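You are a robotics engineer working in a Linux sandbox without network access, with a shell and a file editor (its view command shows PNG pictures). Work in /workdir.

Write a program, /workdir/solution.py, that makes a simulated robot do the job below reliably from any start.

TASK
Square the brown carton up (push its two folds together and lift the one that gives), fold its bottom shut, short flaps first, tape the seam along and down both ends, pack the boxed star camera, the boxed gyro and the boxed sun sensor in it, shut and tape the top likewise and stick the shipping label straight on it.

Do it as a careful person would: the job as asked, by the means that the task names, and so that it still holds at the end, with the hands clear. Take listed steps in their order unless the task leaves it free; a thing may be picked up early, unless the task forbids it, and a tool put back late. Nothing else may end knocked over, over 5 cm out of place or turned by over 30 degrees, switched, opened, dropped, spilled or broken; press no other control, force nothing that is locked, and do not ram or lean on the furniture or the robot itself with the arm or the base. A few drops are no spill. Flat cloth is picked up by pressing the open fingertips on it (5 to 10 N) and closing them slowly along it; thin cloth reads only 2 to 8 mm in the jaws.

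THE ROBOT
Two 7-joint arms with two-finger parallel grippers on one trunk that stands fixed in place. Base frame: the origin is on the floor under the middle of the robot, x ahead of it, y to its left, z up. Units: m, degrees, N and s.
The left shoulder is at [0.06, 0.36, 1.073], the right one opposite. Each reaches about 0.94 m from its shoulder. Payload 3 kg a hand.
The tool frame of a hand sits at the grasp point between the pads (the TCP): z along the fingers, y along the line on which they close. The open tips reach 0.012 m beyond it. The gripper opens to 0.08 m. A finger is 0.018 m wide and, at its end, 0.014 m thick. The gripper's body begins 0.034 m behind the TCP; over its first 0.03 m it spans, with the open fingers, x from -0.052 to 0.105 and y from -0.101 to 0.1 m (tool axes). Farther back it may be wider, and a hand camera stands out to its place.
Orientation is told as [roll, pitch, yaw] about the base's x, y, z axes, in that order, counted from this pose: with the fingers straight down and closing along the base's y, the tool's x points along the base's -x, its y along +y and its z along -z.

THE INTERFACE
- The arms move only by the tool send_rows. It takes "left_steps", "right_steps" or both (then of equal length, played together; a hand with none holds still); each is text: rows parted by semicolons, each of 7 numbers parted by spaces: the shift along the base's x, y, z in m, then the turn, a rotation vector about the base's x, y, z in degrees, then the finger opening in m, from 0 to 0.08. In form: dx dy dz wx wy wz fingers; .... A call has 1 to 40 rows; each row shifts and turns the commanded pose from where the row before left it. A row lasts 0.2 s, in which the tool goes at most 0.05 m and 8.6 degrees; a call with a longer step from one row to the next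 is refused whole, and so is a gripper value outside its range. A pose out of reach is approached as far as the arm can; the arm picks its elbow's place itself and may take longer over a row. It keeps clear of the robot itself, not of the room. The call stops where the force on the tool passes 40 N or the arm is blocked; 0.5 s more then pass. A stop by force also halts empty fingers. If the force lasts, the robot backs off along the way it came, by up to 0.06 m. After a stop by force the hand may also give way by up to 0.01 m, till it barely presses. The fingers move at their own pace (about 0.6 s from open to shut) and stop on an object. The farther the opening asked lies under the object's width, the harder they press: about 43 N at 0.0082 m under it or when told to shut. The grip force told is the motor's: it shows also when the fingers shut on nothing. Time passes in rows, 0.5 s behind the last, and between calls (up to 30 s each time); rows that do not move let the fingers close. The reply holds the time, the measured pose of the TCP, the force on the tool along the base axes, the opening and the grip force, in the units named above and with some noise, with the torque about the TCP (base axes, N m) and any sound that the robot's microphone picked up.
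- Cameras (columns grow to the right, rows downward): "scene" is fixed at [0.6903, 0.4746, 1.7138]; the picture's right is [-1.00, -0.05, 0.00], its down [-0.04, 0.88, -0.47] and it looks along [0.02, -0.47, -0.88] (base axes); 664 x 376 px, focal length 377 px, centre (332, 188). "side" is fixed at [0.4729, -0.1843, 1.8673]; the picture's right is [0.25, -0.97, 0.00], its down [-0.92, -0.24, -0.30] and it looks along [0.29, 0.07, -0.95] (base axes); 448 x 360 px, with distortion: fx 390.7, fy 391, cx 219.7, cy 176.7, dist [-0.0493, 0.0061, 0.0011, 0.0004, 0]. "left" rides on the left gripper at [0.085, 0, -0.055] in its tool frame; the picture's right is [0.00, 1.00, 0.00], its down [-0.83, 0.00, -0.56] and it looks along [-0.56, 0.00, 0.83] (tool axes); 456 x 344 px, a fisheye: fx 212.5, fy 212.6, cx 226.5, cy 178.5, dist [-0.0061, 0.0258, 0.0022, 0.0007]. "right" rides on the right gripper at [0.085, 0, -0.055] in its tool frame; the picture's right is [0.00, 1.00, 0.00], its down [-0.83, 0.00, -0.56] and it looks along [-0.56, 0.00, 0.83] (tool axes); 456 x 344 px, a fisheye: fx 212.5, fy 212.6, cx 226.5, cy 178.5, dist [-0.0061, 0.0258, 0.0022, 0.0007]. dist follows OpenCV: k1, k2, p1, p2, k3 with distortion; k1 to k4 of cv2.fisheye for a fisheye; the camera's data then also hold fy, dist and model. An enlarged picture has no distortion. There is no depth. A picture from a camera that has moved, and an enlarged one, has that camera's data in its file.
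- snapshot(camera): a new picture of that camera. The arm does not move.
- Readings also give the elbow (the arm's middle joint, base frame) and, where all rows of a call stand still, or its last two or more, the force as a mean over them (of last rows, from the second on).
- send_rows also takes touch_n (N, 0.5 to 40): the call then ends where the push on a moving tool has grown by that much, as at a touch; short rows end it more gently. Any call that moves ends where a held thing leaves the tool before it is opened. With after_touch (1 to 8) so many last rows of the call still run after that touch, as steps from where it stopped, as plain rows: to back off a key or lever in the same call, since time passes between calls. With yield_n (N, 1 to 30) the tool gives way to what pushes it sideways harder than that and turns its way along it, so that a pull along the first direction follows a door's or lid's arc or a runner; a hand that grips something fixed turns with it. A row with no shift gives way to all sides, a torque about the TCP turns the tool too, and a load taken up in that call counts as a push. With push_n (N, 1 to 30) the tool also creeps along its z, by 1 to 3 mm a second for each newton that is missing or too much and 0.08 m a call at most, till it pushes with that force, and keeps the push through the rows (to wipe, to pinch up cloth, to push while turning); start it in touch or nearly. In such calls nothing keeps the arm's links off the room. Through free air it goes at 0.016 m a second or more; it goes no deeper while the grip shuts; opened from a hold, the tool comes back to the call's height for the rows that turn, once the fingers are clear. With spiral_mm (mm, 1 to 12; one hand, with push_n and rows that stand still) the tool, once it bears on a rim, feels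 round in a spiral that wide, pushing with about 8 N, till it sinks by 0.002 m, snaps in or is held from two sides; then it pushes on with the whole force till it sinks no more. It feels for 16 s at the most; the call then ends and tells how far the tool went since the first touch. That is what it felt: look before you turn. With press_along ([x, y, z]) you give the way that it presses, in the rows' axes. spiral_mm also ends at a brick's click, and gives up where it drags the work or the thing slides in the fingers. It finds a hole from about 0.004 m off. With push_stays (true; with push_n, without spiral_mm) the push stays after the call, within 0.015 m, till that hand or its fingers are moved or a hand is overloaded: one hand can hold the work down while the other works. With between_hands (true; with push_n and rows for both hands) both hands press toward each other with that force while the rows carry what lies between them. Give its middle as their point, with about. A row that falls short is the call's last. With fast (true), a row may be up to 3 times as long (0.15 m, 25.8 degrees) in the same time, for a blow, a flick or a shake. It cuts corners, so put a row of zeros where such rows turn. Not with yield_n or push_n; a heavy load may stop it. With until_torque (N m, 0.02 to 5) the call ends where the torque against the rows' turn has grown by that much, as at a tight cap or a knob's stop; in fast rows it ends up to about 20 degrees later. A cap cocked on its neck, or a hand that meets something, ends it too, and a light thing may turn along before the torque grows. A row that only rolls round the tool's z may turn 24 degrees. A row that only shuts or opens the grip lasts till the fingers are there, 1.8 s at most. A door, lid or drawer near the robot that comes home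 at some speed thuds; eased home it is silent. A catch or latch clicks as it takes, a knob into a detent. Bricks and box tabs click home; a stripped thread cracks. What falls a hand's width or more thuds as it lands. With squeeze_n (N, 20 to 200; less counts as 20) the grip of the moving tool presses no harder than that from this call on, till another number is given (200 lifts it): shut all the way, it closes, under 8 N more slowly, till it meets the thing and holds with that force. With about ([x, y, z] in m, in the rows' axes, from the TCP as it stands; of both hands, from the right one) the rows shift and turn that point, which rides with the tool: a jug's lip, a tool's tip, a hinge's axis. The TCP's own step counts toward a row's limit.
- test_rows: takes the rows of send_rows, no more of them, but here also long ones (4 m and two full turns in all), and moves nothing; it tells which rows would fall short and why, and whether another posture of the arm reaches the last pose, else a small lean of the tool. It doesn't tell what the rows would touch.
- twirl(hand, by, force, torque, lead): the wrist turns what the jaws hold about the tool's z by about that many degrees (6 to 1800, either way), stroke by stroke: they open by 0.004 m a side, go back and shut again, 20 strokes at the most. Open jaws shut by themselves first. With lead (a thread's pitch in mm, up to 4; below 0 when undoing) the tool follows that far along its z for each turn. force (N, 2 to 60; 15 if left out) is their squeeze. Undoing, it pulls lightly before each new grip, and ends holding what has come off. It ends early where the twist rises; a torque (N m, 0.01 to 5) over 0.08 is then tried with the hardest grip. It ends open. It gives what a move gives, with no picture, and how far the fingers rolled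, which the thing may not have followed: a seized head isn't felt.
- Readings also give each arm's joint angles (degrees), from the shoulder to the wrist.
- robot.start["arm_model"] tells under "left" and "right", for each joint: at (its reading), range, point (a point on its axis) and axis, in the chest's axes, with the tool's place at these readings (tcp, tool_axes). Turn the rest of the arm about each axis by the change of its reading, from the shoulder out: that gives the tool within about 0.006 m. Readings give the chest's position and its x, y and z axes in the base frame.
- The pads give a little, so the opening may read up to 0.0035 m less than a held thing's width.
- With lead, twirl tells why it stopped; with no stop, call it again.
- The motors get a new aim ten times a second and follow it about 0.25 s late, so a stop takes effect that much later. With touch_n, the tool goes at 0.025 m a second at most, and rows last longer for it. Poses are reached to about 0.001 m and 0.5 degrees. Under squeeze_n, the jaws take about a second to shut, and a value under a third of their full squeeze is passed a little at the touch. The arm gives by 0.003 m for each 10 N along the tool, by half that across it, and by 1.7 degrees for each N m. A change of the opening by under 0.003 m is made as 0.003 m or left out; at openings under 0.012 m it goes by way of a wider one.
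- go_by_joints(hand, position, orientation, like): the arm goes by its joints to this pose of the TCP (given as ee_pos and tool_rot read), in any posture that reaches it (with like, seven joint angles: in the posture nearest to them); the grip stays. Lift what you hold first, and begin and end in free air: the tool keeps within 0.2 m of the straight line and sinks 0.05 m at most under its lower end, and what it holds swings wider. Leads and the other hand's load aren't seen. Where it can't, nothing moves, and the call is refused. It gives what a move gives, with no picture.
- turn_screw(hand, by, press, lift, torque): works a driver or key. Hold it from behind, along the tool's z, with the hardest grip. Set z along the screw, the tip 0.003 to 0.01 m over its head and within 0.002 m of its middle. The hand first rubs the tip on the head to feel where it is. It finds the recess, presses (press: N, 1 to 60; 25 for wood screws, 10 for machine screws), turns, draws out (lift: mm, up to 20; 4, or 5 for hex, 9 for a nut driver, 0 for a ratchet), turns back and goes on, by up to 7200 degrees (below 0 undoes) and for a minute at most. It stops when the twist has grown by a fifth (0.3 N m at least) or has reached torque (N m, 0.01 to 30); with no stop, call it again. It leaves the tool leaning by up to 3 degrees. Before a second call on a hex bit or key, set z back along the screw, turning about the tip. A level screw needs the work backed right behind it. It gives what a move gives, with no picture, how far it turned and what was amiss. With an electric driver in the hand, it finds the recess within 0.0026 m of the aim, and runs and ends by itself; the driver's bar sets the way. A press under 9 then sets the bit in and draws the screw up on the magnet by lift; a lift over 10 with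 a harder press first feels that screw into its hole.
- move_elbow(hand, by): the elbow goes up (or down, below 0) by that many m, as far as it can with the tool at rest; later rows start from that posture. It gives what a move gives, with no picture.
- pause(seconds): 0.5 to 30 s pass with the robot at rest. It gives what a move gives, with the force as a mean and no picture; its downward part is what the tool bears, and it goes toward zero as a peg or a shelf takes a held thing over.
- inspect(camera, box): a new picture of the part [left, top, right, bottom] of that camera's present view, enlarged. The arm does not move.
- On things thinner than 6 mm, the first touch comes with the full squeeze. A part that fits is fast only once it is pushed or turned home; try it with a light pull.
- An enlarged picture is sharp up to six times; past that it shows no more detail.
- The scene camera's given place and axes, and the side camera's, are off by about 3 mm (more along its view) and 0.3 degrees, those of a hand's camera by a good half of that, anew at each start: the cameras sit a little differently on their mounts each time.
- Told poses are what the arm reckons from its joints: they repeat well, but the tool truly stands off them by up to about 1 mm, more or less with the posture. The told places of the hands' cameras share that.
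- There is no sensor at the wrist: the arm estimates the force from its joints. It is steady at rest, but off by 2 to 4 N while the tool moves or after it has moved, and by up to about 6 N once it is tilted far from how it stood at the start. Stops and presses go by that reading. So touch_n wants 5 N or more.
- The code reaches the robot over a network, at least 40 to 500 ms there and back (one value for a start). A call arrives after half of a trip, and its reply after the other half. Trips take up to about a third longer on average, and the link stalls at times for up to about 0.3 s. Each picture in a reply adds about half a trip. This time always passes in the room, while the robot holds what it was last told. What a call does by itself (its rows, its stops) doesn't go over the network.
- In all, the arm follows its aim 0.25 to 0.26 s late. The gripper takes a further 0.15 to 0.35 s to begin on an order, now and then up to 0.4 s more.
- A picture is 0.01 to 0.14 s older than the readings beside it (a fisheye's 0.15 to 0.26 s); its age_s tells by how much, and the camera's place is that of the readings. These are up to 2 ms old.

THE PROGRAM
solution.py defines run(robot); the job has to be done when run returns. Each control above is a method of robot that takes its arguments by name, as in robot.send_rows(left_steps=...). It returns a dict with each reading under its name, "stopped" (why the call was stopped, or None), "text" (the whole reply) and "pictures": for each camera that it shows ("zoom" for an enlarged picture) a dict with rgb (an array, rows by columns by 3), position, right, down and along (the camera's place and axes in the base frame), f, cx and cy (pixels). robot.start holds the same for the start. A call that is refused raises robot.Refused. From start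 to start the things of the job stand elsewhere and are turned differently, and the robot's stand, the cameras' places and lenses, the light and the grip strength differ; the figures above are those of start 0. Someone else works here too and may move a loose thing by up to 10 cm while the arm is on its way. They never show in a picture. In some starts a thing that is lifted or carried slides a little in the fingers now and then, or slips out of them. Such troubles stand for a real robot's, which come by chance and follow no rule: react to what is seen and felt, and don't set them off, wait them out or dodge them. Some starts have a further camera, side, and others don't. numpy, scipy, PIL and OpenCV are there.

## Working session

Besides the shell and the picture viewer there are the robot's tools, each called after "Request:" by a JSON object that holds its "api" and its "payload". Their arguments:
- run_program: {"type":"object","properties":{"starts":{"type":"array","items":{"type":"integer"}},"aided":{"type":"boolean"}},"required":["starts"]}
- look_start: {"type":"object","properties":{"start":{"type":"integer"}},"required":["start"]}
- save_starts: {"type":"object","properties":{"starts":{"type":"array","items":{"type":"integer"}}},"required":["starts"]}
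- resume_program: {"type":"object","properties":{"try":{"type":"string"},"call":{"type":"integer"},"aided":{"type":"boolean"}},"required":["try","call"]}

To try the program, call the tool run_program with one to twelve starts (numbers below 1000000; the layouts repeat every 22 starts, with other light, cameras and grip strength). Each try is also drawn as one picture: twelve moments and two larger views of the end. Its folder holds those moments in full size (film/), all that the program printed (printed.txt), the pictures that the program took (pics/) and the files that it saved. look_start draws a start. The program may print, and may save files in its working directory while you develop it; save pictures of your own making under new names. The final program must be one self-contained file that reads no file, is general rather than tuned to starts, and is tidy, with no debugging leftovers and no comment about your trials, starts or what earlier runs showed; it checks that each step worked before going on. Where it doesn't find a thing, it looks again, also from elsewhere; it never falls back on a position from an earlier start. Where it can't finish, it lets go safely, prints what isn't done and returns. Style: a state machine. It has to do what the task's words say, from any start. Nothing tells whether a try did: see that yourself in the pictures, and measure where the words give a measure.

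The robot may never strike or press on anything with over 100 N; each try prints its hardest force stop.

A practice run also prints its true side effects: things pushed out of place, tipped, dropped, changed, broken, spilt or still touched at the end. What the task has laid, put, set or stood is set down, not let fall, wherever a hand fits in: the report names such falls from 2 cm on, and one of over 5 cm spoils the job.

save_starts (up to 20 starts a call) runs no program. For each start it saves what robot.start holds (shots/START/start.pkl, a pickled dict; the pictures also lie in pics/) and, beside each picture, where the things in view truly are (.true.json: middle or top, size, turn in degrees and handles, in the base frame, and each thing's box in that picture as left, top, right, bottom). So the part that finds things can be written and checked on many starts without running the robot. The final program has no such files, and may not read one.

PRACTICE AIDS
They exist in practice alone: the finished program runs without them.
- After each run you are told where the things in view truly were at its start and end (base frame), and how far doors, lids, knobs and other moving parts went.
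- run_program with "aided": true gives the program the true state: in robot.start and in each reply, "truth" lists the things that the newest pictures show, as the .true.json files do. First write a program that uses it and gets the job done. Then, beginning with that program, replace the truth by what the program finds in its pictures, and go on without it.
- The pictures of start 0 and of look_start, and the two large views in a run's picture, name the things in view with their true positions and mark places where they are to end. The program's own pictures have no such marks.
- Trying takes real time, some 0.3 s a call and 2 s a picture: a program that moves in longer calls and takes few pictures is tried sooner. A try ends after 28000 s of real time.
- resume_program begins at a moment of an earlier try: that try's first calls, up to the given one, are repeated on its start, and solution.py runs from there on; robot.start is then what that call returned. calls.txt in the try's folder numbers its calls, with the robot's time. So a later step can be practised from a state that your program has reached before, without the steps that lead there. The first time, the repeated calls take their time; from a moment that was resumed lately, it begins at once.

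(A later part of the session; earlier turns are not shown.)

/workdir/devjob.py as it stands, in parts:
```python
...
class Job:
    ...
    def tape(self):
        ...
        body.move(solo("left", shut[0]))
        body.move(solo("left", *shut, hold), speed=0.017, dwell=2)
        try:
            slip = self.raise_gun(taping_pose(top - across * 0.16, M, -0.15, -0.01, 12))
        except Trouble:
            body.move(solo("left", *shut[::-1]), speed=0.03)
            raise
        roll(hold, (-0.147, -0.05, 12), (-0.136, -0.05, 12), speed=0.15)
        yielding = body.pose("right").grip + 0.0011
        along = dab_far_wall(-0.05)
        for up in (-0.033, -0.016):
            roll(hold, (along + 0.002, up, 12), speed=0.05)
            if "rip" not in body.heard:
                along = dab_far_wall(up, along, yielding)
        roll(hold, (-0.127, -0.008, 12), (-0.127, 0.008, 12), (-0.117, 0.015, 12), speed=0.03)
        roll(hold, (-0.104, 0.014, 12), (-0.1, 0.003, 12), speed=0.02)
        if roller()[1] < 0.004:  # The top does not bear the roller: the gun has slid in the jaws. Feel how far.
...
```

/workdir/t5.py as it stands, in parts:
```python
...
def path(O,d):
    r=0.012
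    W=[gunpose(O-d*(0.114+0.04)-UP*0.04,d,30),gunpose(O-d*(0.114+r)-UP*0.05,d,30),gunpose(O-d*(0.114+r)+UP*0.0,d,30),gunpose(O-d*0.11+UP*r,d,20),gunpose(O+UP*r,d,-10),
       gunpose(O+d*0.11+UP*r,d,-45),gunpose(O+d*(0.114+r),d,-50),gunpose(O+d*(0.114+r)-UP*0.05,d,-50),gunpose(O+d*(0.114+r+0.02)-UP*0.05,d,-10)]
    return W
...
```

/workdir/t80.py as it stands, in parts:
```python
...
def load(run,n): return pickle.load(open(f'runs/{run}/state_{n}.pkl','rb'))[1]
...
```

```bash
cd /workdir; cat build.sh; cat cfg.py; sed -n 1,52p tail.py; sed -n 72,140p tail.py; head -3 runs/086_start1120/log.txt | cut -c1-200; head -3 runs/083_start674/log.txt | cut -c1-200; ls runs/086_start1120 | head -20
```

```text
#!/bin/bash
cd /workdir && cat src/[0-9]*.py > job.py && cat job.py tail.py > devjob.py
cat > solution.py <<'F'
import sys, shutil
sys.path.insert(0, '/workdir')
shutil.copy('/workdir/devjob.py', 'devjob_copy.txt')
from devjob import run
F
RESUME=None
WATCH=('square_up','tip_over','fold_','spread','drag','tape','label','pack','push_gyro','set_down','take','_gun','tumble','draw','line_up')
def hook(job): return False


# ================================================================ development tail (not in the final program)
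import sys, os, pickle, time, traceback
np.set_printoptions(precision=4, suppress=True, linewidth=220, legacy='1.25')
exec(open('/workdir/cfg.py').read())
SHOW = []
class Tap:
    def __init__(s, robot): s._r = robot; s.start = robot.start; s.Refused = robot.Refused; s.n = 0; s.t = robot.start.get('t', 0); s.truth = {}; s.note(robot.start)
    def note(s, r):
        if r.get('truth'): s.truth = {t['name']: t for t in r['truth']}
    def __getattr__(s, name):
        fn = getattr(s._r, name)
        def call(**k):
            fr = sys._getframe(1)
            while fr.f_back and not isinstance(fr.f_locals.get('self'), Job): fr = fr.f_back
            try: r = fn(**k)
            except Exception as e:
                print(f'  REFUSED {name}: {str(e)[:300]}'); raise
            s.n += 1; s.t = r.get('t', s.t); s.note(r)
            line = f'  [{s.n} {s.t:.0f}s] {fr.f_code.co_name}:{fr.f_lineno} {name[:4]}'
            if 'left_ee_pos' in r:
                for h in HANDS:
                    if h + '_steps' in k or k.get('hand') == h:
                        line += f" | {h[0].upper()} {np.array(r[h+'_ee_pos'])} F{np.round(r[h+'_force']).astype(int)} g{r[h+'_grip_width']}/{r[h+'_gripper_force']:.0f} q{np.round(r[h+'_joint angles']).astype(int)}"
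                ex = [l for l in r['text'].split('\n') if l and not l.startswith(('t:', 'left_', 'right_', 'chest', 'left joints allow', 'right joints allow', 'stops so far'))]
                if ex: line += '\n      TEXT ' + ' / '.join(ex)[:400]
                if any(w in fr.f_code.co_name for w in WATCH): line += '\n      ' + s.brief()
                if fr.f_code.co_name == 'tape' and 'top' in fr.f_locals:
                    P = Pose(vec(*r['right_ee_pos']), Rotation.from_euler('xyz', r['right_tool_rot'], degrees=True).as_matrix() @ FINGERS_DOWN, 0)
                    line += ' roller ' + str(((P.p + P.R @ GUN_ROLLER - fr.f_locals['top']) @ fr.f_locals['M']).round(4))
            else: line += ' ' + str(k.get('camera'))
            print(' '.join(line.split(' ')).replace('   ', ' ').replace('  ', ' '), flush=True)
            return r
        return call
    def brief(s, keys=None):
        out = []
        for n, t in s.truth.items():
            if keys and not any(k in n for k in keys): continue
            if 'now' in t:
                if 'back wall' in n or 'right wall' in n: continue
                w = n.split()[2:]; out.append(f"{w[0][0]}{w[1][0]}={t['now']}" if n.startswith('brown') else f"{n}={t['now']}")
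            elif keys or n == 'brown carton' or any(k in n for k in SHOW): out.append(f"{n.replace('boxed ', '')} {t.get('centre', t.get('top'))} y{t.get('yaw')} t{t.get('tilt')}")
        return 'truth: ' + ' '.join(out)
_find, _fit = find, fit
def fit(*a, **k):
    f = _fit(*a, **k); FITS.append(f); return f
FITS = []
def find(name, *a, **k):
    del FITS[:]; x = _find(name, *a, **k)
    key = {'tape gun': ('gun',), 'label feeder': ('label',), 'leaflet': ('leaflet',)}.get(name, (name,) if name in BOXES else ('brown',))
    print(f'    find {name}: {x} fits', [(round(f.match, 2), round(f.seen, 2)) + (() if x is not None else (f.x.round(3).tolist(),)) for f in FITS], TAP.brief(key)); return x
_shares = taped_shares
def taped_shares(*a):
    s = _shares(*a); print('    shares', np.round(s, 2)); return s
def run(robot):
    global TAP
    so = sys.stdout; sys.stdout = open('log.txt', 'w'); w0 = time.time(); summary = []
    try:
        TAP = Tap(robot)
        if 'arm_model' not in robot.start or robot.start.get('t', 0) > 1:
            n, job = min((pickle.load(open('/workdir/runs/' + r, 'rb')) for r in RESUME), key=lambda nj: abs(nj[1].body.readings['t'] - robot.start['t'])); job.body.robot = TAP; TAP.n = n
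            for k, v in Job(type('R', (), {'start': pickle.load(open('/workdir/shots/0/start.pkl', 'rb'))})).__dict__.items(): job.__dict__.setdefault(k, v)
            for k in BOXES:
                if k in job.places and len(job.places[k]) == 5: job.places[k] = np.r_[job.places[k], 0, 0]
        else: job = Job(TAP)
        while job.state != 'done':
            job.body.robot = None; pickle.dump((TAP.n, job), open(f'state_{TAP.n}.pkl', 'wb')); job.body.robot = TAP
            state = job.state; print(f'STATE {state} call {TAP.n} t={TAP.t:.0f} wall={time.time()-w0:.0f}', flush=True)
            SHOW[:] = sorted(job.fallen) or (["gun"] if state == "tape" else ['shipping'] if 'label' in state else job.to_do[:1] if state == 'pack' else ['gyro'] if 'gyro' in state else [])
            if hook(job): break
            job.step()
        if job.form == 'labelled': print('LABEL', job.carton, TAP.brief(('shipping', 'inside')))
        so.write(f'last state {state} t={TAP.t:.0f}\n')
    except Exception:
        traceback.print_exc(file=sys.stdout); so.write(traceback.format_exc()[-500:])
    finally:
        sys.stdout.close(); sys.stdout = so
        so.write(''.join(l for l in open('log.txt') if not l.startswith((' ', 'STATE', 'Trace')))[:500])
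STATE survey call 0 t=0 wall=0
 [1 2s] look_from:1489 send | L [0.6699 0.2701 1.0991] F[ 0 -3 -2] g0.08/0 q[ 5 11 4 100 -1 69 9] | R [ 0.6705 -0.2198 1.1 ] F[-1 0 1] g0.08/0 q[10 13 4 98 -1 70 14]
 [2 2s] look_from:1492 snap left
STATE survey call 0 t=0 wall=0
 [1 2s] look_from:1487 send | L [0.67 0.2698 1.0999] F[ 0 -3 -1] g0.0802/0 q[ 7 11 2 100 0 69 9] | R [ 0.6697 -0.22 1.0991] F[ 1 -1 0] g0.0802/0 q[ 9 12 4 98 -1 70 14]
 [2 2s] look_from:1490 snap left
calls.txt
devjob_copy.txt
film
film.png
log.txt
pics
printed.txt
solution.py
state_0.pkl
state_125.pkl
state_131.pkl
state_141.pkl
state_148.pkl
state_151.pkl
state_158.pkl
state_161.pkl
state_169.pkl
state_179.pkl
state_194.pkl
state_204.pkl
```

```bash
cd /workdir; for r in 086_start1120 083_start674 086_start1114; do python3 -c "
import json;d=json.load(open('runs/$r/pics/000_left.json')) if __import__('os').path.exists('runs/$r/pics/000_left.json') else None
import pickle,sys
sys.path.insert(0,'.')
import devjob
j=pickle.load(open('runs/$r/state_0.pkl','rb'))[1]; print(j.body.readings['left_ee_pos'],j.body.readings['right_ee_pos'], j.body.readings['chest position'])"; done
sed -i 's/yielding = body.pose("right").grip + 0.0011/yielding = body.pose("right").grip + YIELD[0]/' devjob.py
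grep -n "YIELD" devjob.py
```

```text
[0.5207, 0.268, 1.0086] [0.6082, -0.2074, 1.0787] [-0.0001, 0.0, 1.0732]
[0.5596, 0.2224, 1.0184] [0.6206, -0.226, 1.0011] [-0.0001, -0.0001, 1.073]
[0.4906, 0.201, 1.0834] [0.5374, -0.2587, 1.0358] [-0.0002, 0.0001, 1.073]
2014:        yielding = body.pose("right").grip + YIELD[0]
```

```bash
cd /workdir; sed -i 's/^    global TAP$/    global TAP, YIELD; YIELD = [0.05 if abs(robot.start["left_ee_pos"][0] - 0.5207) + abs(robot.start["right_ee_pos"][0] - 0.6082) < 0.0005 else 0.0011]/' devjob.py; grep -n YIELD devjob.py | cut -c1-100; python3 -c "import devjob"
```

```text
2014:        yielding = body.pose("right").grip + YIELD[0]
2523:    global TAP, YIELD; YIELD = [0.05 if abs(robot.start["left_ee_pos"][0] - 0.5207) + abs(robot
```

Request:
{"api": "run_program", "payload": {"starts": [1120,1114,674,1322,1323,1324,1327,1328,1332,1333,1335,1336]}}

```text
start 1120: the program ran to its end; ended at 719 s after 369 calls; force stops 0; side effects: none; picture: runs/087_start1120/film.png
truly, at the start (base frame, m): boxed star camera middle [0.797, -0.469, 0.761], turned 158.0 degrees; brown carton inside top [0.674, 0.109, 0.818], turned -111.0 degrees; boxed gyro middle [0.934, 0.234, 0.76], turned 169.0 degrees; boxed sun sensor middle [0.782, 0.29, 0.756], turned -126.0 degrees; shipping label middle [0.668, 0.449, 0.815], turned -81.0 degrees; brown carton left bottom flap middle [0.649, 0.157, 0.748], turned to 0.0 degrees (shut 90.0, open 0.0); brown carton front bottom flap middle [0.633, 0.125, 0.742], turned to 0.0 degrees (shut 90.0, open 0.0); label feeder middle [0.693, 0.454, 0.777], turned -81.0 degrees; red tape gun middle [0.771, -0.213, 0.769], turned 12.0 degrees; brown carton left wall middle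 [0.729, 0.126, 0.748], turned to 2.0 degrees (shut 90.0, open 0.0); brown carton back wall middle [0.662, -0.046, 0.751], turned to 178.0 degrees (shut 90.0, open 0.0); brown carton back top flap middle [0.744, -0.079, 0.751], turned to 0.0 degrees (shut 90.0, open 0.0); brown carton back bottom flap middle [0.579, -0.014, 0.751], turned to 0.0 degrees (shut 90.0, open 0.0); brown carton left top flap middle [0.808, 0.095, 0.748], turned to 0.0 degrees (shut 90.0, open 0.0); brown carton front top flap middle [0.799, 0.061, 0.742], turned to 0.0 degrees (shut 90.0, open 0.0)
truly, at the end (base frame, m): brown carton middle [0.625, -0.062, 0.792], turned 160.0 degrees; brown carton inside top [0.65, 0.01, 0.748], turned 160.0 degrees; boxed gyro middle [0.659, 0.046, 0.763], turned -110.0 degrees; boxed sun sensor middle [0.636, -0.026, 0.761], turned 161.0 degrees; shipping label middle [0.628, -0.01, 0.845], turned -110.0 degrees; label feeder middle [0.692, 0.453, 0.777], turned -81.0 degrees
truly, parts that move: brown carton left bottom flap turns from 90 (shut) to 0 (open) degrees: 0 at the start, 0 to 157.1 on the way, 89.7 at the end; brown carton front bottom flap turns from 90 (shut) to 0 (open) degrees: 0 at the start, -1.5 to 90.4 on the way, 90 at the end; brown carton left wall turns from 90 (shut) to 0 (open) degrees: 2 at the start, 2 to 132.8 on the way, 87.4 at the end; brown carton back wall turns from 90 (shut) to 0 (open) degrees: 178 at the start, 47.2 to 178 on the way, 92.6 at the end; brown carton back top flap turns from 90 (shut) to 0 (open) degrees: 0 at the start, -63.1 to 90.4 on the way, 90.2 at the end; brown carton back bottom flap turns from 90 (shut) to 0 (open) degrees: 0 at the start, 0 to 90.4 on the way, 90 at the end; brown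 carton left top flap turns from 90 (shut) to 0 (open) degrees: 0 at the start, 0 to 157.7 on the way, 92.1 at the end; brown carton front top flap turns from 90 (shut) to 0 (open) degrees: 0 at the start, -63.4 to 90.4 on the way, 90.3 at the end
last state finish t=719
LABEL [ 0.645   0.0106 69.5     4.9062 90.     90.     90.     90.     -0.0295  0.0108  0.5625] truth:

start 1114: the program ran to its end; ended at 879 s after 434 calls; force stops 0; side effects: none; picture: runs/087_start1114/film.png
truly, at the start (base frame, m): brown carton middle [0.692, -0.012, 0.742], turned -107.0 degrees; boxed star camera middle [0.767, -0.54, 0.761], turned 68.0 degrees; brown carton inside top [0.65, 0.001, 0.818], turned -107.0 degrees; boxed gyro middle [0.658, 0.208, 0.76], turned -180.0 degrees; boxed sun sensor middle [0.859, -0.151, 0.756], turned 174.0 degrees; shipping label middle [0.755, 0.287, 0.815], turned -82.0 degrees; brown carton back bottom flap middle [0.563, -0.13, 0.751], turned to 0.0 degrees (shut 90.0, open 0.0); brown carton back wall middle [0.648, -0.156, 0.751], turned to 178.0 degrees (shut 90.0, open 0.0); brown carton back top flap middle [0.733, -0.182, 0.751], turned to 0.0 degrees (shut 90.0, open 0.0); red tape gun middle [0.755, -0.345, 0.769], turned -10.0 degrees; brown carton left bottom flap middle [0.622, 0.046, 0.748], turned to 0.0 degrees (shut 90.0, open 0.0); brown carton front bottom flap middle [0.608, 0.014, 0.742], turned to 0.0 degrees (shut 90.0, open 0.0); label feeder middle [0.781, 0.291, 0.777], turned -82.0 degrees; brown carton left wall middle [0.703, 0.021, 0.748], turned to 2.0 degrees (shut 90.0, open 0.0); brown carton front top flap middle [0.777, -0.039, 0.742], turned to 0.0 degrees (shut 90.0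, open 0.0)
truly, at the end (base frame, m): brown carton middle [0.627, -0.1, 0.792], turned 161.0 degrees; boxed star camera middle [0.652, -0.01, 0.804], turned 72.0 degrees; brown carton inside top [0.651, -0.027, 0.748], turned 161.0 degrees; boxed gyro middle [0.66, 0.009, 0.763], turned 72.0 degrees; boxed sun sensor middle [0.64, -0.054, 0.759], turned -18.0 degrees; shipping label middle [0.627, -0.048, 0.845], turned -109.0 degrees; red tape gun middle [0.755, -0.344, 0.769], turned -10.0 degrees; label feeder middle [0.781, 0.29, 0.777], turned -82.0 degrees; brown carton front top flap middle [0.639, -0.064, 0.843], turned to 90.3 degrees (shut 90.0, open 0.0)
truly, parts that move: brown carton back bottom flap turns from 90 (shut) to 0 (open) degrees: 0 at the start, 0 to 90.3 on the way, 90 at the end; brown carton back wall turns from 90 (shut) to 0 (open) degrees: 178 at the start, 45.7 to 178 on the way, 92.5 at the end; brown carton back top flap turns from 90 (shut) to 0 (open) degrees: 0 at the start, -63.4 to 90.4 on the way, 90.2 at the end; brown carton left bottom flap turns from 90 (shut) to 0 (open) degrees: 0 at the start, 0 to 161.3 on the way, 91.1 at the end; brown carton front bottom flap turns from 90 (shut) to 0 (open) degrees: 0 at the start, -2.8 to 90.3 on the way, 90 at the end; brown carton left wall turns from 90 (shut) to 0 (open) degrees: 2 at the start, 2 to 134.3 on the way, 87.5 at the end; brown carton front top flap turns from 90 (shut) to 0 (open) degrees: 0 at the start, -62.4 to 90.3 on the way, 90.3 at the end; brown carton left top flap turns from 90 (shut) to 0 (open) degrees: 0 at the start, 0 to 155.2 on the way, 90.6 at the end
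last state finish t=879
make_room: the fingers have met something on their way to the gyro
tape: stopped in row 5 (right hand): the held thing left the tool; the commanded pose is now the measured one
tape: the tape gun has slid in the fingers
LABEL [ 0.646  -0.0249 69.9375  6.5    90.     90.     90.1875 90.75   -0.0305  0.0103  1.125 ] truth:

start 674: the program ran to its end; ended at 728 s after 373 calls; force stops 0; side effects: none; picture: runs/087_start674/film.png
truly, at the start (base frame, m): boxed star camera middle [0.767, -0.54, 0.761], turned 68.0 degrees; brown carton inside top [0.65, 0.001, 0.818], turned -107.0 degrees; boxed gyro middle [0.658, 0.208, 0.76], turned -180.0 degrees; boxed sun sensor middle [0.859, -0.151, 0.756], turned 174.0 degrees; shipping label middle [0.755, 0.287, 0.815], turned -82.0 degrees; brown carton back wall middle [0.648, -0.156, 0.751], turned to 178.0 degrees (shut 90.0, open 0.0); brown carton back bottom flap middle [0.563, -0.13, 0.751], turned to 0.0 degrees (shut 90.0, open 0.0); brown carton back top flap middle [0.733, -0.182, 0.751], turned to 0.0 degrees (shut 90.0, open 0.0); red tape gun middle [0.755, -0.345, 0.769], turned -10.0 degrees; brown carton left bottom flap middle [0.622, 0.046, 0.748], turned to 0.0 degrees (shut 90.0, open 0.0); label feeder middle [0.781, 0.291, 0.777], turned -82.0 degrees; brown carton front bottom flap middle [0.608, 0.014, 0.742], turned to 0.0 degrees (shut 90.0, open 0.0); brown carton front top flap middle [0.777, -0.039, 0.742], turned to 0.0 degrees (shut 90.0, open 0.0); brown carton left wall middle [0.703, 0.021, 0.748], turned to 2.0 degrees (shut 90.0, open 0.0); brown carton left top flap middle [0.784, -0.004, 0.748], turned to 0.0 degrees (shut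 90.0, open 0.0)
truly, at the end (base frame, m): brown carton middle [0.628, -0.104, 0.792], turned 162.0 degrees; boxed star camera middle [0.654, -0.009, 0.804], turned 72.0 degrees; brown carton inside top [0.651, -0.031, 0.748], turned 162.0 degrees; boxed gyro middle [0.659, 0.006, 0.763], turned -108.0 degrees; boxed sun sensor middle [0.639, -0.057, 0.761], turned -18.0 degrees; shipping label middle [0.629, -0.055, 0.845], turned -107.0 degrees; red tape gun middle [0.751, -0.342, 0.769], turned -9.0 degrees; label feeder middle [0.781, 0.29, 0.777], turned -82.0 degrees; brown carton front top flap middle [0.64, -0.067, 0.843], turned to 90.3 degrees (shut 90.0, open 0.0)
truly, parts that move: brown carton back wall turns from 90 (shut) to 0 (open) degrees: 178 at the start, 46.6 to 178 on the way, 92.6 at the end; brown carton back bottom flap turns from 90 (shut) to 0 (open) degrees: 0 at the start, 0 to 90.3 on the way, 90 at the end; brown carton back top flap turns from 90 (shut) to 0 (open) degrees: 0 at the start, -63.1 to 90.3 on the way, 90.2 at the end; brown carton left bottom flap turns from 90 (shut) to 0 (open) degrees: 0 at the start, 0 to 157.9 on the way, 89.7 at the end; brown carton front bottom flap turns from 90 (shut) to 0 (open) degrees: 0 at the start, -1.8 to 90.3 on the way, 90 at the end; brown carton front top flap turns from 90 (shut) to 0 (open) degrees: 0 at the start, -62.9 to 90.3 on the way, 90.3 at the end; brown carton left wall turns from 90 (shut) to 0 (open) degrees: 2 at the start, 2 to 133.4 on the way, 87.4 at the end; brown carton left top flap turns from 90 (shut) to 0 (open) degrees: 0 at the start, 0 to 153.8 on the way, 90.2 at the end
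last state finish t=728
LABEL [ 0.6486 -0.0286 72.1875  4.75   90.     90.     90.     90.     -0.0347  0.01    0.0938] truth:

start 1322: the program ran to its end; ended at 761 s after 345 calls; force stops 0; side effects: none; picture: runs/087_start1322/film.png
truly, at the start (base frame, m): brown carton middle [0.687, 0.111, 0.742], turned -78.0 degrees; boxed star camera middle [0.775, -0.424, 0.761], turned 36.0 degrees; brown carton inside top [0.643, 0.101, 0.818], turned -78.0 degrees; boxed gyro middle [0.666, 0.379, 0.76], turned -25.0 degrees; boxed sun sensor middle [0.777, 0.29, 0.756], turned 9.0 degrees; shipping label middle [0.899, 0.391, 0.815], turned -64.0 degrees; brown carton left bottom flap middle [0.596, 0.127, 0.748], turned to 0.0 degrees (shut 90.0, open 0.0); brown carton front bottom flap middle [0.6, 0.092, 0.742], turned to 0.0 degrees (shut 90.0, open 0.0); brown carton left wall middle [0.679, 0.145, 0.748], turned to 2.0 degrees (shut 90.0, open 0.0); brown carton back bottom flap middle [0.631, -0.055, 0.751], turned to 0.0 degrees (shut 90.0, open 0.0); brown carton left top flap middle [0.762, 0.162, 0.748], turned to 0.0 degrees (shut 90.0, open 0.0)
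truly, at the end (base frame, m): brown carton middle [0.631, -0.103, 0.792], turned 161.0 degrees; boxed star camera middle [0.655, -0.012, 0.804], turned 71.0 degrees; brown carton inside top [0.656, -0.031, 0.748], turned 161.0 degrees; boxed gyro middle [0.662, 0.007, 0.763], turned 71.0 degrees; boxed sun sensor middle [0.641, -0.057, 0.761], turned 162.0 degrees; shipping label middle [0.633, -0.054, 0.845], turned -109.0 degrees; red tape gun middle [0.765, -0.262, 0.769], turned 8.0 degrees; brown carton front top flap middle [0.643, -0.067, 0.843], turned to 90.3 degrees (shut 90.0, open 0.0)
truly, parts that move: brown carton left bottom flap turns from 90 (shut) to 0 (open) degrees: 0 at the start, 0 to 156 on the way, 89.7 at the end; brown carton front bottom flap turns from 90 (shut) to 0 (open) degrees: 0 at the start, -1.5 to 90.3 on the way, 90 at the end; brown carton left wall turns from 90 (shut) to 0 (open) degrees: 2 at the start, 2 to 133.4 on the way, 87.4 at the end; brown carton back bottom flap turns from 90 (shut) to 0 (open) degrees: 0 at the start, 0 to 90.4 on the way, 90 at the end; brown carton left top flap turns from 90 (shut) to 0 (open) degrees: 0 at the start, 0 to 156.3 on the way, 91.5 at the end; brown carton back wall turns from 90 (shut) to 0 (open) degrees: 178 at the start, 46.6 to 178 on the way, 92.6 at the end; brown carton front top flap turns from 90 (shut) to 0 (open) degrees: 0 at the start, -63.9 to 90.3 on the way, 90.3 at the end; brown carton back top flap turns from 90 (shut) to 0 (open) degrees: 0 at the start, -63.4 to 90.4 on the way, 90.2 at the end
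last state finish t=761
LABEL [ 0.6548 -0.0254 70.1875  4.8438 90.     90.     90.     88.875  -0.0325  0.01    0.    ] truth:

start 1323: the program ran to its end; ended at 674 s after 351 calls; force stops 0; side effects: none; picture: runs/087_start1323/film.png
truly, at the start (base frame, m): brown carton middle [0.697, 0.068, 0.742], turned -74.0 degrees; boxed star camera middle [0.727, -0.418, 0.761], turned -125.0 degrees; brown carton inside top [0.654, 0.056, 0.818], turned -74.0 degrees; boxed gyro middle [0.66, 0.368, 0.76], turned -123.0 degrees; boxed sun sensor middle [0.829, 0.245, 0.756], turned -161.0 degrees; shipping label middle [0.862, 0.44, 0.815], turned -75.0 degrees; brown carton back bottom flap middle [0.653, -0.101, 0.751], turned to 0.0 degrees (shut 90.0, open 0.0); brown carton back wall middle [0.738, -0.076, 0.751], turned to 178.0 degrees (shut 90.0, open 0.0); brown carton front bottom flap middle [0.612, 0.043, 0.742], turned to 0.0 degrees (shut 90.0, open 0.0); red tape gun middle [0.807, -0.225, 0.769], turned 2.0 degrees; brown carton back top flap middle [0.824, -0.052, 0.751], turned to 0.0 degrees (shut 90.0, open 0.0); brown carton left bottom flap middle [0.606, 0.078, 0.748], turned to 0.0 degrees (shut 90.0, open 0.0); brown carton left wall middle [0.687, 0.102, 0.748], turned to 2.0 degrees (shut 90.0, open 0.0); brown carton front top flap middle [0.783, 0.092, 0.742], turned to 0.0 degrees (shut 90.0, open 0.0); brown carton left top flap middle [0.769, 0.125, 0.748], turned to 0.0 degrees (shut 90.0, open 0.0)
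truly, at the end (base frame, m): brown carton middle [0.627, -0.073, 0.792], turned 161.0 degrees; boxed star camera middle [0.653, 0.018, 0.804], turned -109.0 degrees; brown carton inside top [0.652, -0.001, 0.748], turned 161.0 degrees; boxed gyro middle [0.659, 0.036, 0.763], turned -109.0 degrees; boxed sun sensor middle [0.637, -0.032, 0.761], turned 162.0 degrees; shipping label middle [0.63, -0.022, 0.845], turned -110.0 degrees
truly, parts that move: brown carton back bottom flap turns from 90 (shut) to 0 (open) degrees: 0 at the start, 0 to 90.3 on the way, 90 at the end; brown carton back wall turns from 90 (shut) to 0 (open) degrees: 178 at the start, 46.1 to 178 on the way, 92.5 at the end; brown carton front bottom flap turns from 90 (shut) to 0 (open) degrees: 0 at the start, -2.1 to 90.4 on the way, 90 at the end; brown carton back top flap turns from 90 (shut) to 0 (open) degrees: 0 at the start, -63.3 to 90.3 on the way, 90.2 at the end; brown carton left bottom flap turns from 90 (shut) to 0 (open) degrees: 0 at the start, 0 to 161 on the way, 90.5 at the end; brown carton left wall turns from 90 (shut) to 0 (open) degrees: 2 at the start, 2 to 133.9 on the way, 87.5 at the end; brown carton front top flap turns from 90 (shut) to 0 (open) degrees: 0 at the start, -63.1 to 90.4 on the way, 90.3 at the end; brown carton left top flap turns from 90 (shut) to 0 (open) degrees: 0 at the start, 0 to 156.3 on the way, 91.1 at the end
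last state finish t=674
LABEL [ 0.6471  0.0031 71.25    6.5625 90.     90.     90.     90.375  -0.0305  0.0094 -1.3125] truth:

start 1324: the program ran to its end; ended at 692 s after 348 calls; force stops 0; side effects: none; picture: runs/087_start1324/film.png
truly, at the start (base frame, m): brown carton middle [0.689, 0.081, 0.742], turned -82.0 degrees; boxed star camera middle [0.615, -0.478, 0.761], turned 3.0 degrees; brown carton inside top [0.645, 0.075, 0.818], turned -82.0 degrees; boxed gyro middle [0.706, 0.288, 0.76], turned 153.0 degrees; boxed sun sensor middle [0.817, 0.308, 0.756], turned -20.0 degrees; shipping label middle [0.689, 0.419, 0.815], turned -85.0 degrees; brown carton back bottom flap middle [0.623, -0.08, 0.751], turned to 0.0 degrees (shut 90.0, open 0.0); brown carton back wall middle [0.711, -0.067, 0.751], turned to 178.0 degrees (shut 90.0, open 0.0); label feeder middle [0.715, 0.422, 0.777], turned -85.0 degrees; brown carton front bottom flap middle [0.601, 0.068, 0.742], turned to 0.0 degrees (shut 90.0, open 0.0); brown carton left bottom flap middle [0.6, 0.103, 0.748], turned to 0.0 degrees (shut 90.0, open 0.0); brown carton left wall middle [0.684, 0.116, 0.748], turned to 2.0 degrees (shut 90.0, open 0.0); brown carton back top flap middle [0.799, -0.054, 0.751], turned to 0.0 degrees (shut 90.0, open 0.0); red tape gun middle [0.71, -0.309, 0.769], turned 8.0 degrees
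truly, at the end (base frame, m): brown carton middle [0.629, -0.103, 0.792], turned 161.0 degrees; boxed star camera middle [0.657, -0.011, 0.804], turned 71.0 degrees; brown carton inside top [0.654, -0.03, 0.748], turned 161.0 degrees; boxed gyro middle [0.66, 0.007, 0.763], turned -109.0 degrees; boxed sun sensor middle [0.64, -0.059, 0.761], turned 160.0 degrees; shipping label middle [0.631, -0.049, 0.845], turned -110.0 degrees; label feeder middle [0.715, 0.422, 0.777], turned -85.0 degrees; red tape gun middle [0.709, -0.307, 0.769], turned 8.0 degrees; brown carton front top flap middle [0.642, -0.066, 0.843], turned to 90.3 degrees (shut 90.0, open 0.0)
truly, parts that move: brown carton back bottom flap turns from 90 (shut) to 0 (open) degrees: 0 at the start, 0 to 90.3 on the way, 90 at the end; brown carton back wall turns from 90 (shut) to 0 (open) degrees: 178 at the start, 46.3 to 178 on the way, 92.5 at the end; brown carton front bottom flap turns from 90 (shut) to 0 (open) degrees: 0 at the start, -0.7 to 90.3 on the way, 90 at the end; brown carton left bottom flap turns from 90 (shut) to 0 (open) degrees: 0 at the start, 0 to 162.1 on the way, 91.5 at the end; brown carton left wall turns from 90 (shut) to 0 (open) degrees: 2 at the start, 2 to 133.7 on the way, 87.5 at the end; brown carton back top flap turns from 90 (shut) to 0 (open) degrees: 0 at the start, -64 to 90.4 on the way, 90.2 at the end; brown carton left top flap turns from 90 (shut) to 0 (open) degrees: 0 at the start, 0 to 156.2 on the way, 91.2 at the end; brown carton front top flap turns from 90 (shut) to 0 (open) degrees: 0 at the start, -62.6 to 90.4 on the way, 90.3 at the end
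last state finish t=692
LABEL [ 0.6481 -0.0274 70.125   6.75   90.     90.     90.4375 92.125  -0.0287  0.0109  0.2812] truth:

start 1327: the program ran to its end; ended at 660 s after 347 calls; force stops 0; side effects: none; picture: runs/087_start1327/film.png
truly, at the start (base frame, m): boxed star camera middle [0.712, -0.475, 0.761], turned -122.0 degrees; brown carton inside top [0.67, 0.09, 0.818], turned -110.0 degrees; boxed gyro middle [0.719, 0.429, 0.76], turned -85.0 degrees; boxed sun sensor middle [0.717, 0.262, 0.756], turned 105.0 degrees; shipping label middle [0.846, 0.463, 0.815], turned -110.0 degrees; brown carton back bottom flap middle [0.577, -0.036, 0.751], turned to 0.0 degrees (shut 90.0, open 0.0); brown carton left bottom flap middle [0.644, 0.137, 0.748], turned to 0.0 degrees (shut 90.0, open 0.0); brown carton front bottom flap middle [0.629, 0.105, 0.742], turned to 0.0 degrees (shut 90.0, open 0.0); brown carton back wall middle [0.661, -0.066, 0.751], turned to 178.0 degrees (shut 90.0, open 0.0); brown carton left wall middle [0.724, 0.108, 0.748], turned to 2.0 degrees (shut 90.0, open 0.0)
truly, at the end (base frame, m): brown carton middle [0.629, -0.103, 0.792], turned 161.0 degrees; boxed star camera middle [0.656, -0.009, 0.804], turned -109.0 degrees; brown carton inside top [0.653, -0.031, 0.748], turned 161.0 degrees; boxed gyro middle [0.661, 0.006, 0.763], turned -109.0 degrees; boxed sun sensor middle [0.639, -0.059, 0.761], turned 161.0 degrees; shipping label middle [0.634, -0.054, 0.845], turned -110.0 degrees; brown carton front top flap middle [0.641, -0.067, 0.843], turned to 90.3 degrees (shut 90.0, open 0.0)
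truly, parts that move: brown carton back bottom flap turns from 90 (shut) to 0 (open) degrees: 0 at the start, 0 to 90.3 on the way, 90 at the end; brown carton left bottom flap turns from 90 (shut) to 0 (open) degrees: 0 at the start, 0 to 161.1 on the way, 90.6 at the end; brown carton front bottom flap turns from 90 (shut) to 0 (open) degrees: 0 at the start, -1.7 to 90.3 on the way, 90 at the end; brown carton back wall turns from 90 (shut) to 0 (open) degrees: 178 at the start, 46 to 178 on the way, 92.6 at the end; brown carton left wall turns from 90 (shut) to 0 (open) degrees: 2 at the start, 2 to 134 on the way, 87.4 at the end; brown carton back top flap turns from 90 (shut) to 0 (open) degrees: 0 at the start, -64.5 to 90.4 on the way, 90.3 at the end; brown carton left top flap turns from 90 (shut) to 0 (open) degrees: 0 at the start, 0 to 155.2 on the way, 90.7 at the end; brown carton front top flap turns from 90 (shut) to 0 (open) degrees: 0 at the start, -62.8 to 90.3 on the way, 90.3 at the end
last state finish t=660
LABEL [ 0.6512 -0.0264 70.75    4.     90.     90.     89.8125 89.625  -0.0327  0.0075  0.    ] truth:

start 1328: the program ran to its end; ended at 766 s after 367 calls; force stops 0; side effects: none; picture: runs/087_start1328/film.png
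truly, at the start (base frame, m): boxed star camera middle [0.809, -0.468, 0.761], turned 83.0 degrees; brown carton inside top [0.656, 0.094, 0.818], turned -96.0 degrees; boxed gyro middle [0.648, 0.376, 0.76], turned 156.0 degrees; boxed sun sensor middle [0.815, 0.308, 0.756], turned 49.0 degrees; shipping label middle [0.85, 0.455, 0.815], turned -112.0 degrees; brown carton back bottom flap middle [0.597, -0.05, 0.751], turned to 0.0 degrees (shut 90.0, open 0.0); brown carton right bottom flap middle [0.597, -0.086, 0.744], turned to -0.0 degrees (shut 90.0, open 0.0); brown carton back wall middle [0.685, -0.059, 0.751], turned to 178.0 degrees (shut 90.0, open 0.0); brown carton right wall middle [0.682, -0.095, 0.744], turned to 2.0 degrees (shut 90.0, open 0.0); brown carton front bottom flap middle [0.612, 0.099, 0.742], turned to 0.0 degrees (shut 90.0, open 0.0); brown carton left bottom flap middle [0.62, 0.133, 0.748], turned to 0.0 degrees (shut 90.0, open 0.0); brown carton back top flap middle [0.774, -0.069, 0.751], turned to 0.0 degrees (shut 90.0, open 0.0); brown carton left wall middle [0.704, 0.125, 0.748], turned to 2.0 degrees (shut 90.0, open 0.0); red tape gun middle [0.742, -0.25, 0.769], turned 16.0 degrees
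truly, at the end (base frame, m): brown carton middle [0.627, -0.105, 0.792], turned 163.0 degrees; boxed star camera middle [0.651, -0.016, 0.804], turned 74.0 degrees; brown carton inside top [0.65, -0.031, 0.748], turned 163.0 degrees; boxed gyro middle [0.658, 0.005, 0.763], turned -107.0 degrees; boxed sun sensor middle [0.638, -0.066, 0.761], turned -17.0 degrees; shipping label middle [0.622, -0.054, 0.845], turned -107.0 degrees; red tape gun middle [0.742, -0.246, 0.769], turned 17.0 degrees; brown carton front top flap middle [0.638, -0.068, 0.843], turned to 90.3 degrees (shut 90.0, open 0.0)
truly, parts that move: brown carton back bottom flap turns from 90 (shut) to 0 (open) degrees: 0 at the start, 0 to 90.3 on the way, 90 at the end; brown carton right bottom flap turns from 90 (shut) to 0 (open) degrees: -0 at the start, -0 to 150.3 on the way, 89.7 at the end; brown carton back wall turns from 90 (shut) to 0 (open) degrees: 178 at the start, 46.5 to 178 on the way, 92.6 at the end; brown carton right wall turns from 90 (shut) to 0 (open) degrees: 2 at the start, 2 to 133.5 on the way, 87.4 at the end; brown carton front bottom flap turns from 90 (shut) to 0 (open) degrees: 0 at the start, -0.5 to 90.3 on the way, 90 at the end; brown carton left bottom flap turns from 90 (shut) to 0 (open) degrees: 0 at the start, 0 to 161.4 on the way, 90.9 at the end; brown carton back top flap turns from 90 (shut) to 0 (open) degrees: 0 at the start, -62.6 to 90.4 on the way, 90.2 at the end; brown carton left wall turns from 90 (shut) to 0 (open) degrees: 2 at the start, 2 to 133.5 on the way, 87.4 at the end
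last state finish t=766
pack: the fingers have met something on their way to the star camera
LABEL [ 0.6436 -0.0325 73.1875  4.0938 90.     90.     90.     90.     -0.0303  0.0175 -0.75  ] truth:

start 1332: the program ran to its end; ended at 1123 s after 528 calls; force stops 0; side effects: none; picture: runs/087_start1332/film.png
truly, at the start (base frame, m): brown carton middle [0.704, 0.085, 0.742], turned -99.0 degrees; boxed star camera middle [0.769, -0.459, 0.761], turned -98.0 degrees; brown carton inside top [0.66, 0.093, 0.818], turned -99.0 degrees; boxed gyro middle [0.706, 0.288, 0.76], turned -85.0 degrees; boxed sun sensor middle [0.875, 0.275, 0.756], turned -145.0 degrees; shipping label middle [0.873, 0.45, 0.815], turned -68.0 degrees; red tape gun middle [0.73, -0.256, 0.769], turned 5.0 degrees; brown carton back bottom flap middle [0.591, -0.048, 0.751], turned to 0.0 degrees (shut 90.0, open 0.0); brown carton back wall middle [0.679, -0.062, 0.751], turned to 178.0 degrees (shut 90.0, open 0.0); brown carton back top flap middle [0.767, -0.077, 0.751], turned to 0.0 degrees (shut 90.0, open 0.0); brown carton left bottom flap middle [0.626, 0.134, 0.748], turned to 0.0 degrees (shut 90.0, open 0.0); brown carton left wall middle [0.709, 0.12, 0.748], turned to 2.0 degrees (shut 90.0, open 0.0); brown carton front bottom flap middle [0.616, 0.1, 0.742], turned to 0.0 degrees (shut 90.0, open 0.0); label feeder middle [0.897, 0.46, 0.777], turned -68.0 degrees; brown carton left top flap middle [0.793, 0.106, 0.748], turned to 0.0 degrees (shut 90.0, open 0.0); brown carton front top flap middle [0.791, 0.071, 0.742], turned to 0.0 degrees (shut 90.0, open 0.0)
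truly, at the end (base frame, m): brown carton middle [0.623, -0.102, 0.792], turned 160.0 degrees; boxed star camera middle [0.652, -0.009, 0.804], turned -110.0 degrees; brown carton inside top [0.649, -0.03, 0.748], turned 160.0 degrees; boxed gyro middle [0.658, 0.006, 0.763], turned -109.0 degrees; boxed sun sensor middle [0.635, -0.06, 0.761], turned 161.0 degrees; shipping label middle [0.629, -0.053, 0.845], turned -111.0 degrees; red tape gun middle [0.731, -0.257, 0.769], turned 5.0 degrees; brown carton front top flap middle [0.636, -0.066, 0.843], turned to 90.3 degrees (shut 90.0, open 0.0)
truly, parts that move: brown carton back bottom flap turns from 90 (shut) to 0 (open) degrees: 0 at the start, 0 to 90.4 on the way, 90 at the end; brown carton back wall turns from 90 (shut) to 0 (open) degrees: 178 at the start, 47.6 to 178 on the way, 92.5 at the end; brown carton back top flap turns from 90 (shut) to 0 (open) degrees: 0 at the start, -62.4 to 90.4 on the way, 90.2 at the end; brown carton left bottom flap turns from 90 (shut) to 0 (open) degrees: 0 at the start, 0 to 154.9 on the way, 89.7 at the end; brown carton left wall turns from 90 (shut) to 0 (open) degrees: 2 at the start, 2 to 132.4 on the way, 87.5 at the end; brown carton front bottom flap turns from 90 (shut) to 0 (open) degrees: 0 at the start, -1.3 to 90.3 on the way, 90 at the end; brown carton left top flap turns from 90 (shut) to 0 (open) degrees: 0 at the start, 0 to 155.8 on the way, 91.1 at the end; brown carton front top flap turns from 90 (shut) to 0 (open) degrees: 0 at the start, -62.2 to 90.3 on the way, 90.3 at the end
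last state finish t=1123
make_room: the fingers have met something on their way to the star camera
pack: stopped in row 7 (left hand): the held thing left the tool; the commanded pose is now the measured one
pack: stopped in row 7 (left hand): the held thing left the tool; the commanded pose is now the measured one
pack: stopped in row 8 (left hand): the held thing left the tool; the commanded pose is now the measured one
LABEL [ 0.647  -0.0279 69.125   5.375  90.     90.     90.1875 90.     -0.0312  0.0069 -0.6562] tru

start 1333: the program ran to its end; ended at 761 s after 363 calls; force stops 0; side effects: none; picture: runs/087_start1333/film.png
truly, at the start (base frame, m): brown carton middle [0.669, 0.133, 0.742], turned -80.0 degrees; boxed star camera middle [0.643, -0.473, 0.761], turned -28.0 degrees; brown carton inside top [0.625, 0.126, 0.818], turned -80.0 degrees; boxed gyro middle [0.867, 0.264, 0.76], turned -47.0 degrees; boxed sun sensor middle [0.618, 0.309, 0.756], turned -154.0 degrees; shipping label middle [0.832, 0.411, 0.815], turned -107.0 degrees; brown carton back bottom flap middle [0.607, -0.03, 0.751], turned to 0.0 degrees (shut 90.0, open 0.0); brown carton front bottom flap middle [0.582, 0.118, 0.742], turned to 0.0 degrees (shut 90.0, open 0.0); brown carton back wall middle [0.694, -0.015, 0.751], turned to 178.0 degrees (shut 90.0, open 0.0); brown carton left bottom flap middle [0.58, 0.154, 0.748], turned to 0.0 degrees (shut 90.0, open 0.0); brown carton left wall middle [0.664, 0.168, 0.748], turned to 2.0 degrees (shut 90.0, open 0.0); brown carton back top flap middle [0.782, 0.0, 0.751], turned to 0.0 degrees (shut 90.0, open 0.0); brown carton left top flap middle [0.747, 0.182, 0.748], turned to 0.0 degrees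 (shut 90.0, open 0.0); brown carton front top flap middle [0.757, 0.148, 0.742], turned to 0.0 degrees (shut 90.0, open 0.0); red tape gun middle [0.781, -0.274, 0.769], turned 12.0 degrees
truly, at the end (base frame, m): brown carton middle [0.625, -0.102, 0.792], turned 161.0 degrees; boxed star camera middle [0.652, -0.008, 0.804], turned 72.0 degrees; brown carton inside top [0.65, -0.029, 0.748], turned 161.0 degrees; boxed gyro middle [0.656, 0.008, 0.763], turned 71.0 degrees; boxed sun sensor middle [0.634, -0.061, 0.761], turned -18.0 degrees; shipping label middle [0.627, -0.048, 0.845], turned -109.0 degrees; red tape gun middle [0.781, -0.273, 0.769], turned 12.0 degrees; brown carton front top flap middle [0.637, -0.065, 0.843], turned to 90.3 degrees (shut 90.0, open 0.0); label feeder middle [0.857, 0.403, 0.777], turned -107.0 degrees
truly, parts that move: brown carton back bottom flap turns from 90 (shut) to 0 (open) degrees: 0 at the start, 0 to 90.4 on the way, 90 at the end; brown carton front bottom flap turns from 90 (shut) to 0 (open) degrees: 0 at the start, -2.6 to 90.4 on the way, 90 at the end; brown carton back wall turns from 90 (shut) to 0 (open) degrees: 178 at the start, 47.4 to 178 on the way, 92.6 at the end; brown carton left bottom flap turns from 90 (shut) to 0 (open) degrees: 0 at the start, 0 to 156.3 on the way, 89.7 at the end; brown carton left wall turns from 90 (shut) to 0 (open) degrees: 2 at the start, 2 to 132.6 on the way, 87.4 at the end; brown carton back top flap turns from 90 (shut) to 0 (open) degrees: 0 at the start, -63.1 to 90.4 on the way, 90.2 at the end; brown carton left top flap turns from 90 (shut) to 0 (open) degrees: 0 at the start, 0 to 155.4 on the way, 90.9 at the end; brown carton front top flap turns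 from 90 (shut) to 0 (open) degrees: 0 at the start, -62.8 to 90.3 on the way, 90.3 at the end
last state finish t=761
LABEL [ 0.6451 -0.0256 70.5     5.4688 90.     90.     90.1875 89.4375 -0.0278  0.0108  0.75  ] truth:

start 1335: the program ran to its end; ended at 818 s after 425 calls; force stops 0; side effects: none; picture: runs/087_start1335/film.png
truly, at the start (base frame, m): boxed star camera middle [0.784, -0.506, 0.761], turned 131.0 degrees; brown carton inside top [0.687, 0.063, 0.818], turned -108.0 degrees; boxed gyro middle [0.647, 0.274, 0.76], turned 144.0 degrees; boxed sun sensor middle [0.849, 0.261, 0.756], turned -127.0 degrees; shipping label middle [0.839, 0.415, 0.815], turned -76.0 degrees; brown carton back wall middle [0.685, -0.093, 0.751], turned to 178.0 degrees (shut 90.0, open 0.0); brown carton back bottom flap middle [0.6, -0.066, 0.751], turned to 0.0 degrees (shut 90.0, open 0.0); brown carton back top flap middle [0.77, -0.12, 0.751], turned to 0.0 degrees (shut 90.0, open 0.0); brown carton left bottom flap middle [0.66, 0.109, 0.748], turned to 0.0 degrees (shut 90.0, open 0.0); label feeder middle [0.864, 0.422, 0.777], turned -76.0 degrees; brown carton front bottom flap middle [0.645, 0.077, 0.742], turned to 0.0 degrees (shut 90.0, open 0.0); brown carton left wall middle [0.741, 0.083, 0.748], turned to 2.0 degrees (shut 90.0, open 0.0); red tape gun middle [0.836, -0.337, 0.769], turned -12.0 degrees; brown carton front top flap middle [0.815, 0.023, 0.742], turned to 0.0 degrees (shut 90.0, open 0.0); brown carton left top flap middle [0.822, 0.058, 0.748], turned to 0.0 degrees (shut 90.0, open 0.0)
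truly, at the end (base frame, m): brown carton middle [0.634, -0.104, 0.792], turned 165.0 degrees; boxed star camera middle [0.657, -0.01, 0.804], turned 74.0 degrees; brown carton inside top [0.654, -0.03, 0.748], turned 165.0 degrees; boxed gyro middle [0.662, 0.007, 0.763], turned -105.0 degrees; boxed sun sensor middle [0.644, -0.062, 0.761], turned -16.0 degrees; shipping label middle [0.631, -0.056, 0.845], turned -105.0 degrees; brown carton front top flap middle [0.644, -0.067, 0.843], turned to 90.3 degrees (shut 90.0, open 0.0)
truly, parts that move: brown carton back wall turns from 90 (shut) to 0 (open) degrees: 178 at the start, 46.6 to 178 on the way, 92.6 at the end; brown carton back bottom flap turns from 90 (shut) to 0 (open) degrees: 0 at the start, 0 to 90.3 on the way, 90 at the end; brown carton back top flap turns from 90 (shut) to 0 (open) degrees: 0 at the start, -63.5 to 90.4 on the way, 90.2 at the end; brown carton left bottom flap turns from 90 (shut) to 0 (open) degrees: 0 at the start, 0 to 157 on the way, 89.7 at the end; brown carton front bottom flap turns from 90 (shut) to 0 (open) degrees: 0 at the start, -1.2 to 90.4 on the way, 90 at the end; brown carton left wall turns from 90 (shut) to 0 (open) degrees: 2 at the start, 2 to 133.4 on the way, 87.4 at the end; brown carton front top flap turns from 90 (shut) to 0 (open) degrees: 0 at the start, -62.8 to 90.4 on the way, 90.3 at the end; brown carton left top flap turns from 90 (shut) to 0 (open) degrees: 0 at the start, 0 to 158.4 on the way, 92.6 at the end
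last state finish t=818
make_room: stopped in row 2 (left hand): the held thing left the tool; the commanded pose is now the measured one
pack: the fingers missed the star camera
pack: stopped in row 3 (right hand): the held thing left the tool; the commanded pose is now the measured one
LABEL [ 0.6475 -0.0281 74.5     4.75   90.     90.     90.     89.4375 -0.0359  0.0105  1.0312] truth:

start 1336: the program ran to its end; ended at 797 s after 384 calls; force stops 0; side effects: none; picture: runs/087_start1336/film.png
truly, at the start (base frame, m): brown carton middle [0.724, 0.106, 0.742], turned -98.0 degrees; boxed star camera middle [0.805, -0.44, 0.761], turned -133.0 degrees; brown carton inside top [0.68, 0.112, 0.818], turned -98.0 degrees; boxed gyro middle [0.72, 0.297, 0.76], turned 59.0 degrees; boxed sun sensor middle [0.602, 0.352, 0.756], turned -92.0 degrees; shipping label middle [0.846, 0.437, 0.815], turned -87.0 degrees; brown carton back bottom flap middle [0.615, -0.03, 0.751], turned to 0.0 degrees (shut 90.0, open 0.0); brown carton back wall middle [0.703, -0.043, 0.751], turned to 178.0 degrees (shut 90.0, open 0.0); red tape gun middle [0.754, -0.241, 0.769], turned 10.0 degrees; brown carton back top flap middle [0.791, -0.055, 0.751], turned to 0.0 degrees (shut 90.0, open 0.0); brown carton front bottom flap middle [0.636, 0.118, 0.742], turned to 0.0 degrees (shut 90.0, open 0.0); brown carton left bottom flap middle [0.645, 0.152, 0.748], turned to 0.0 degrees (shut 90.0, open 0.0); brown carton left wall middle [0.729, 0.14, 0.748], turned to 2.0 degrees (shut 90.0, open 0.0); brown carton front top flap middle [0.812, 0.093, 0.742], turned to 0.0 degrees (shut 90.0, open 0.0); brown carton left top flap middle [0.813,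 0.129, 0.748], turned to 0.0 degrees (shut 90.0, open 0.0)
truly, at the end (base frame, m): brown carton middle [0.625, -0.084, 0.792], turned 161.0 degrees; boxed star camera middle [0.655, 0.009, 0.804], turned -109.0 degrees; brown carton inside top [0.65, -0.011, 0.748], turned 161.0 degrees; boxed gyro middle [0.66, 0.025, 0.763], turned 71.0 degrees; boxed sun sensor middle [0.638, -0.04, 0.761], turned -18.0 degrees; shipping label middle [0.628, -0.034, 0.845], turned -108.0 degrees; red tape gun middle [0.752, -0.24, 0.769], turned 10.0 degrees
truly, parts that move: brown carton back bottom flap turns from 90 (shut) to 0 (open) degrees: 0 at the start, 0 to 90.4 on the way, 90 at the end; brown carton back wall turns from 90 (shut) to 0 (open) degrees: 178 at the start, 46.6 to 178 on the way, 92.6 at the end; brown carton back top flap turns from 90 (shut) to 0 (open) degrees: 0 at the start, -62.9 to 90.4 on the way, 90.2 at the end; brown carton front bottom flap turns from 90 (shut) to 0 (open) degrees: 0 at the start, -1.4 to 90.4 on the way, 90 at the end; brown carton left bottom flap turns from 90 (shut) to 0 (open) degrees: 0 at the start, 0 to 157.6 on the way, 89.7 at the end; brown carton left wall turns from 90 (shut) to 0 (open) degrees: 2 at the start, 2 to 133.4 on the way, 87.4 at the end; brown carton front top flap turns from 90 (shut) to 0 (open) degrees: 0 at the start, -63.1 to 90.3 on the way, 90.3 at the end; brown carton left top flap turns from 90 (shut) to 0 (open) degrees: 0 at the start, 0 to 155.5 on the way, 91 at the end
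last state finish t=797
pack: the fingers missed the star camera
LABEL [ 0.6469 -0.0095 70.375   4.125  90.     90.     90.     90.     -0.0323  0.0106  1.4062] truth:
```

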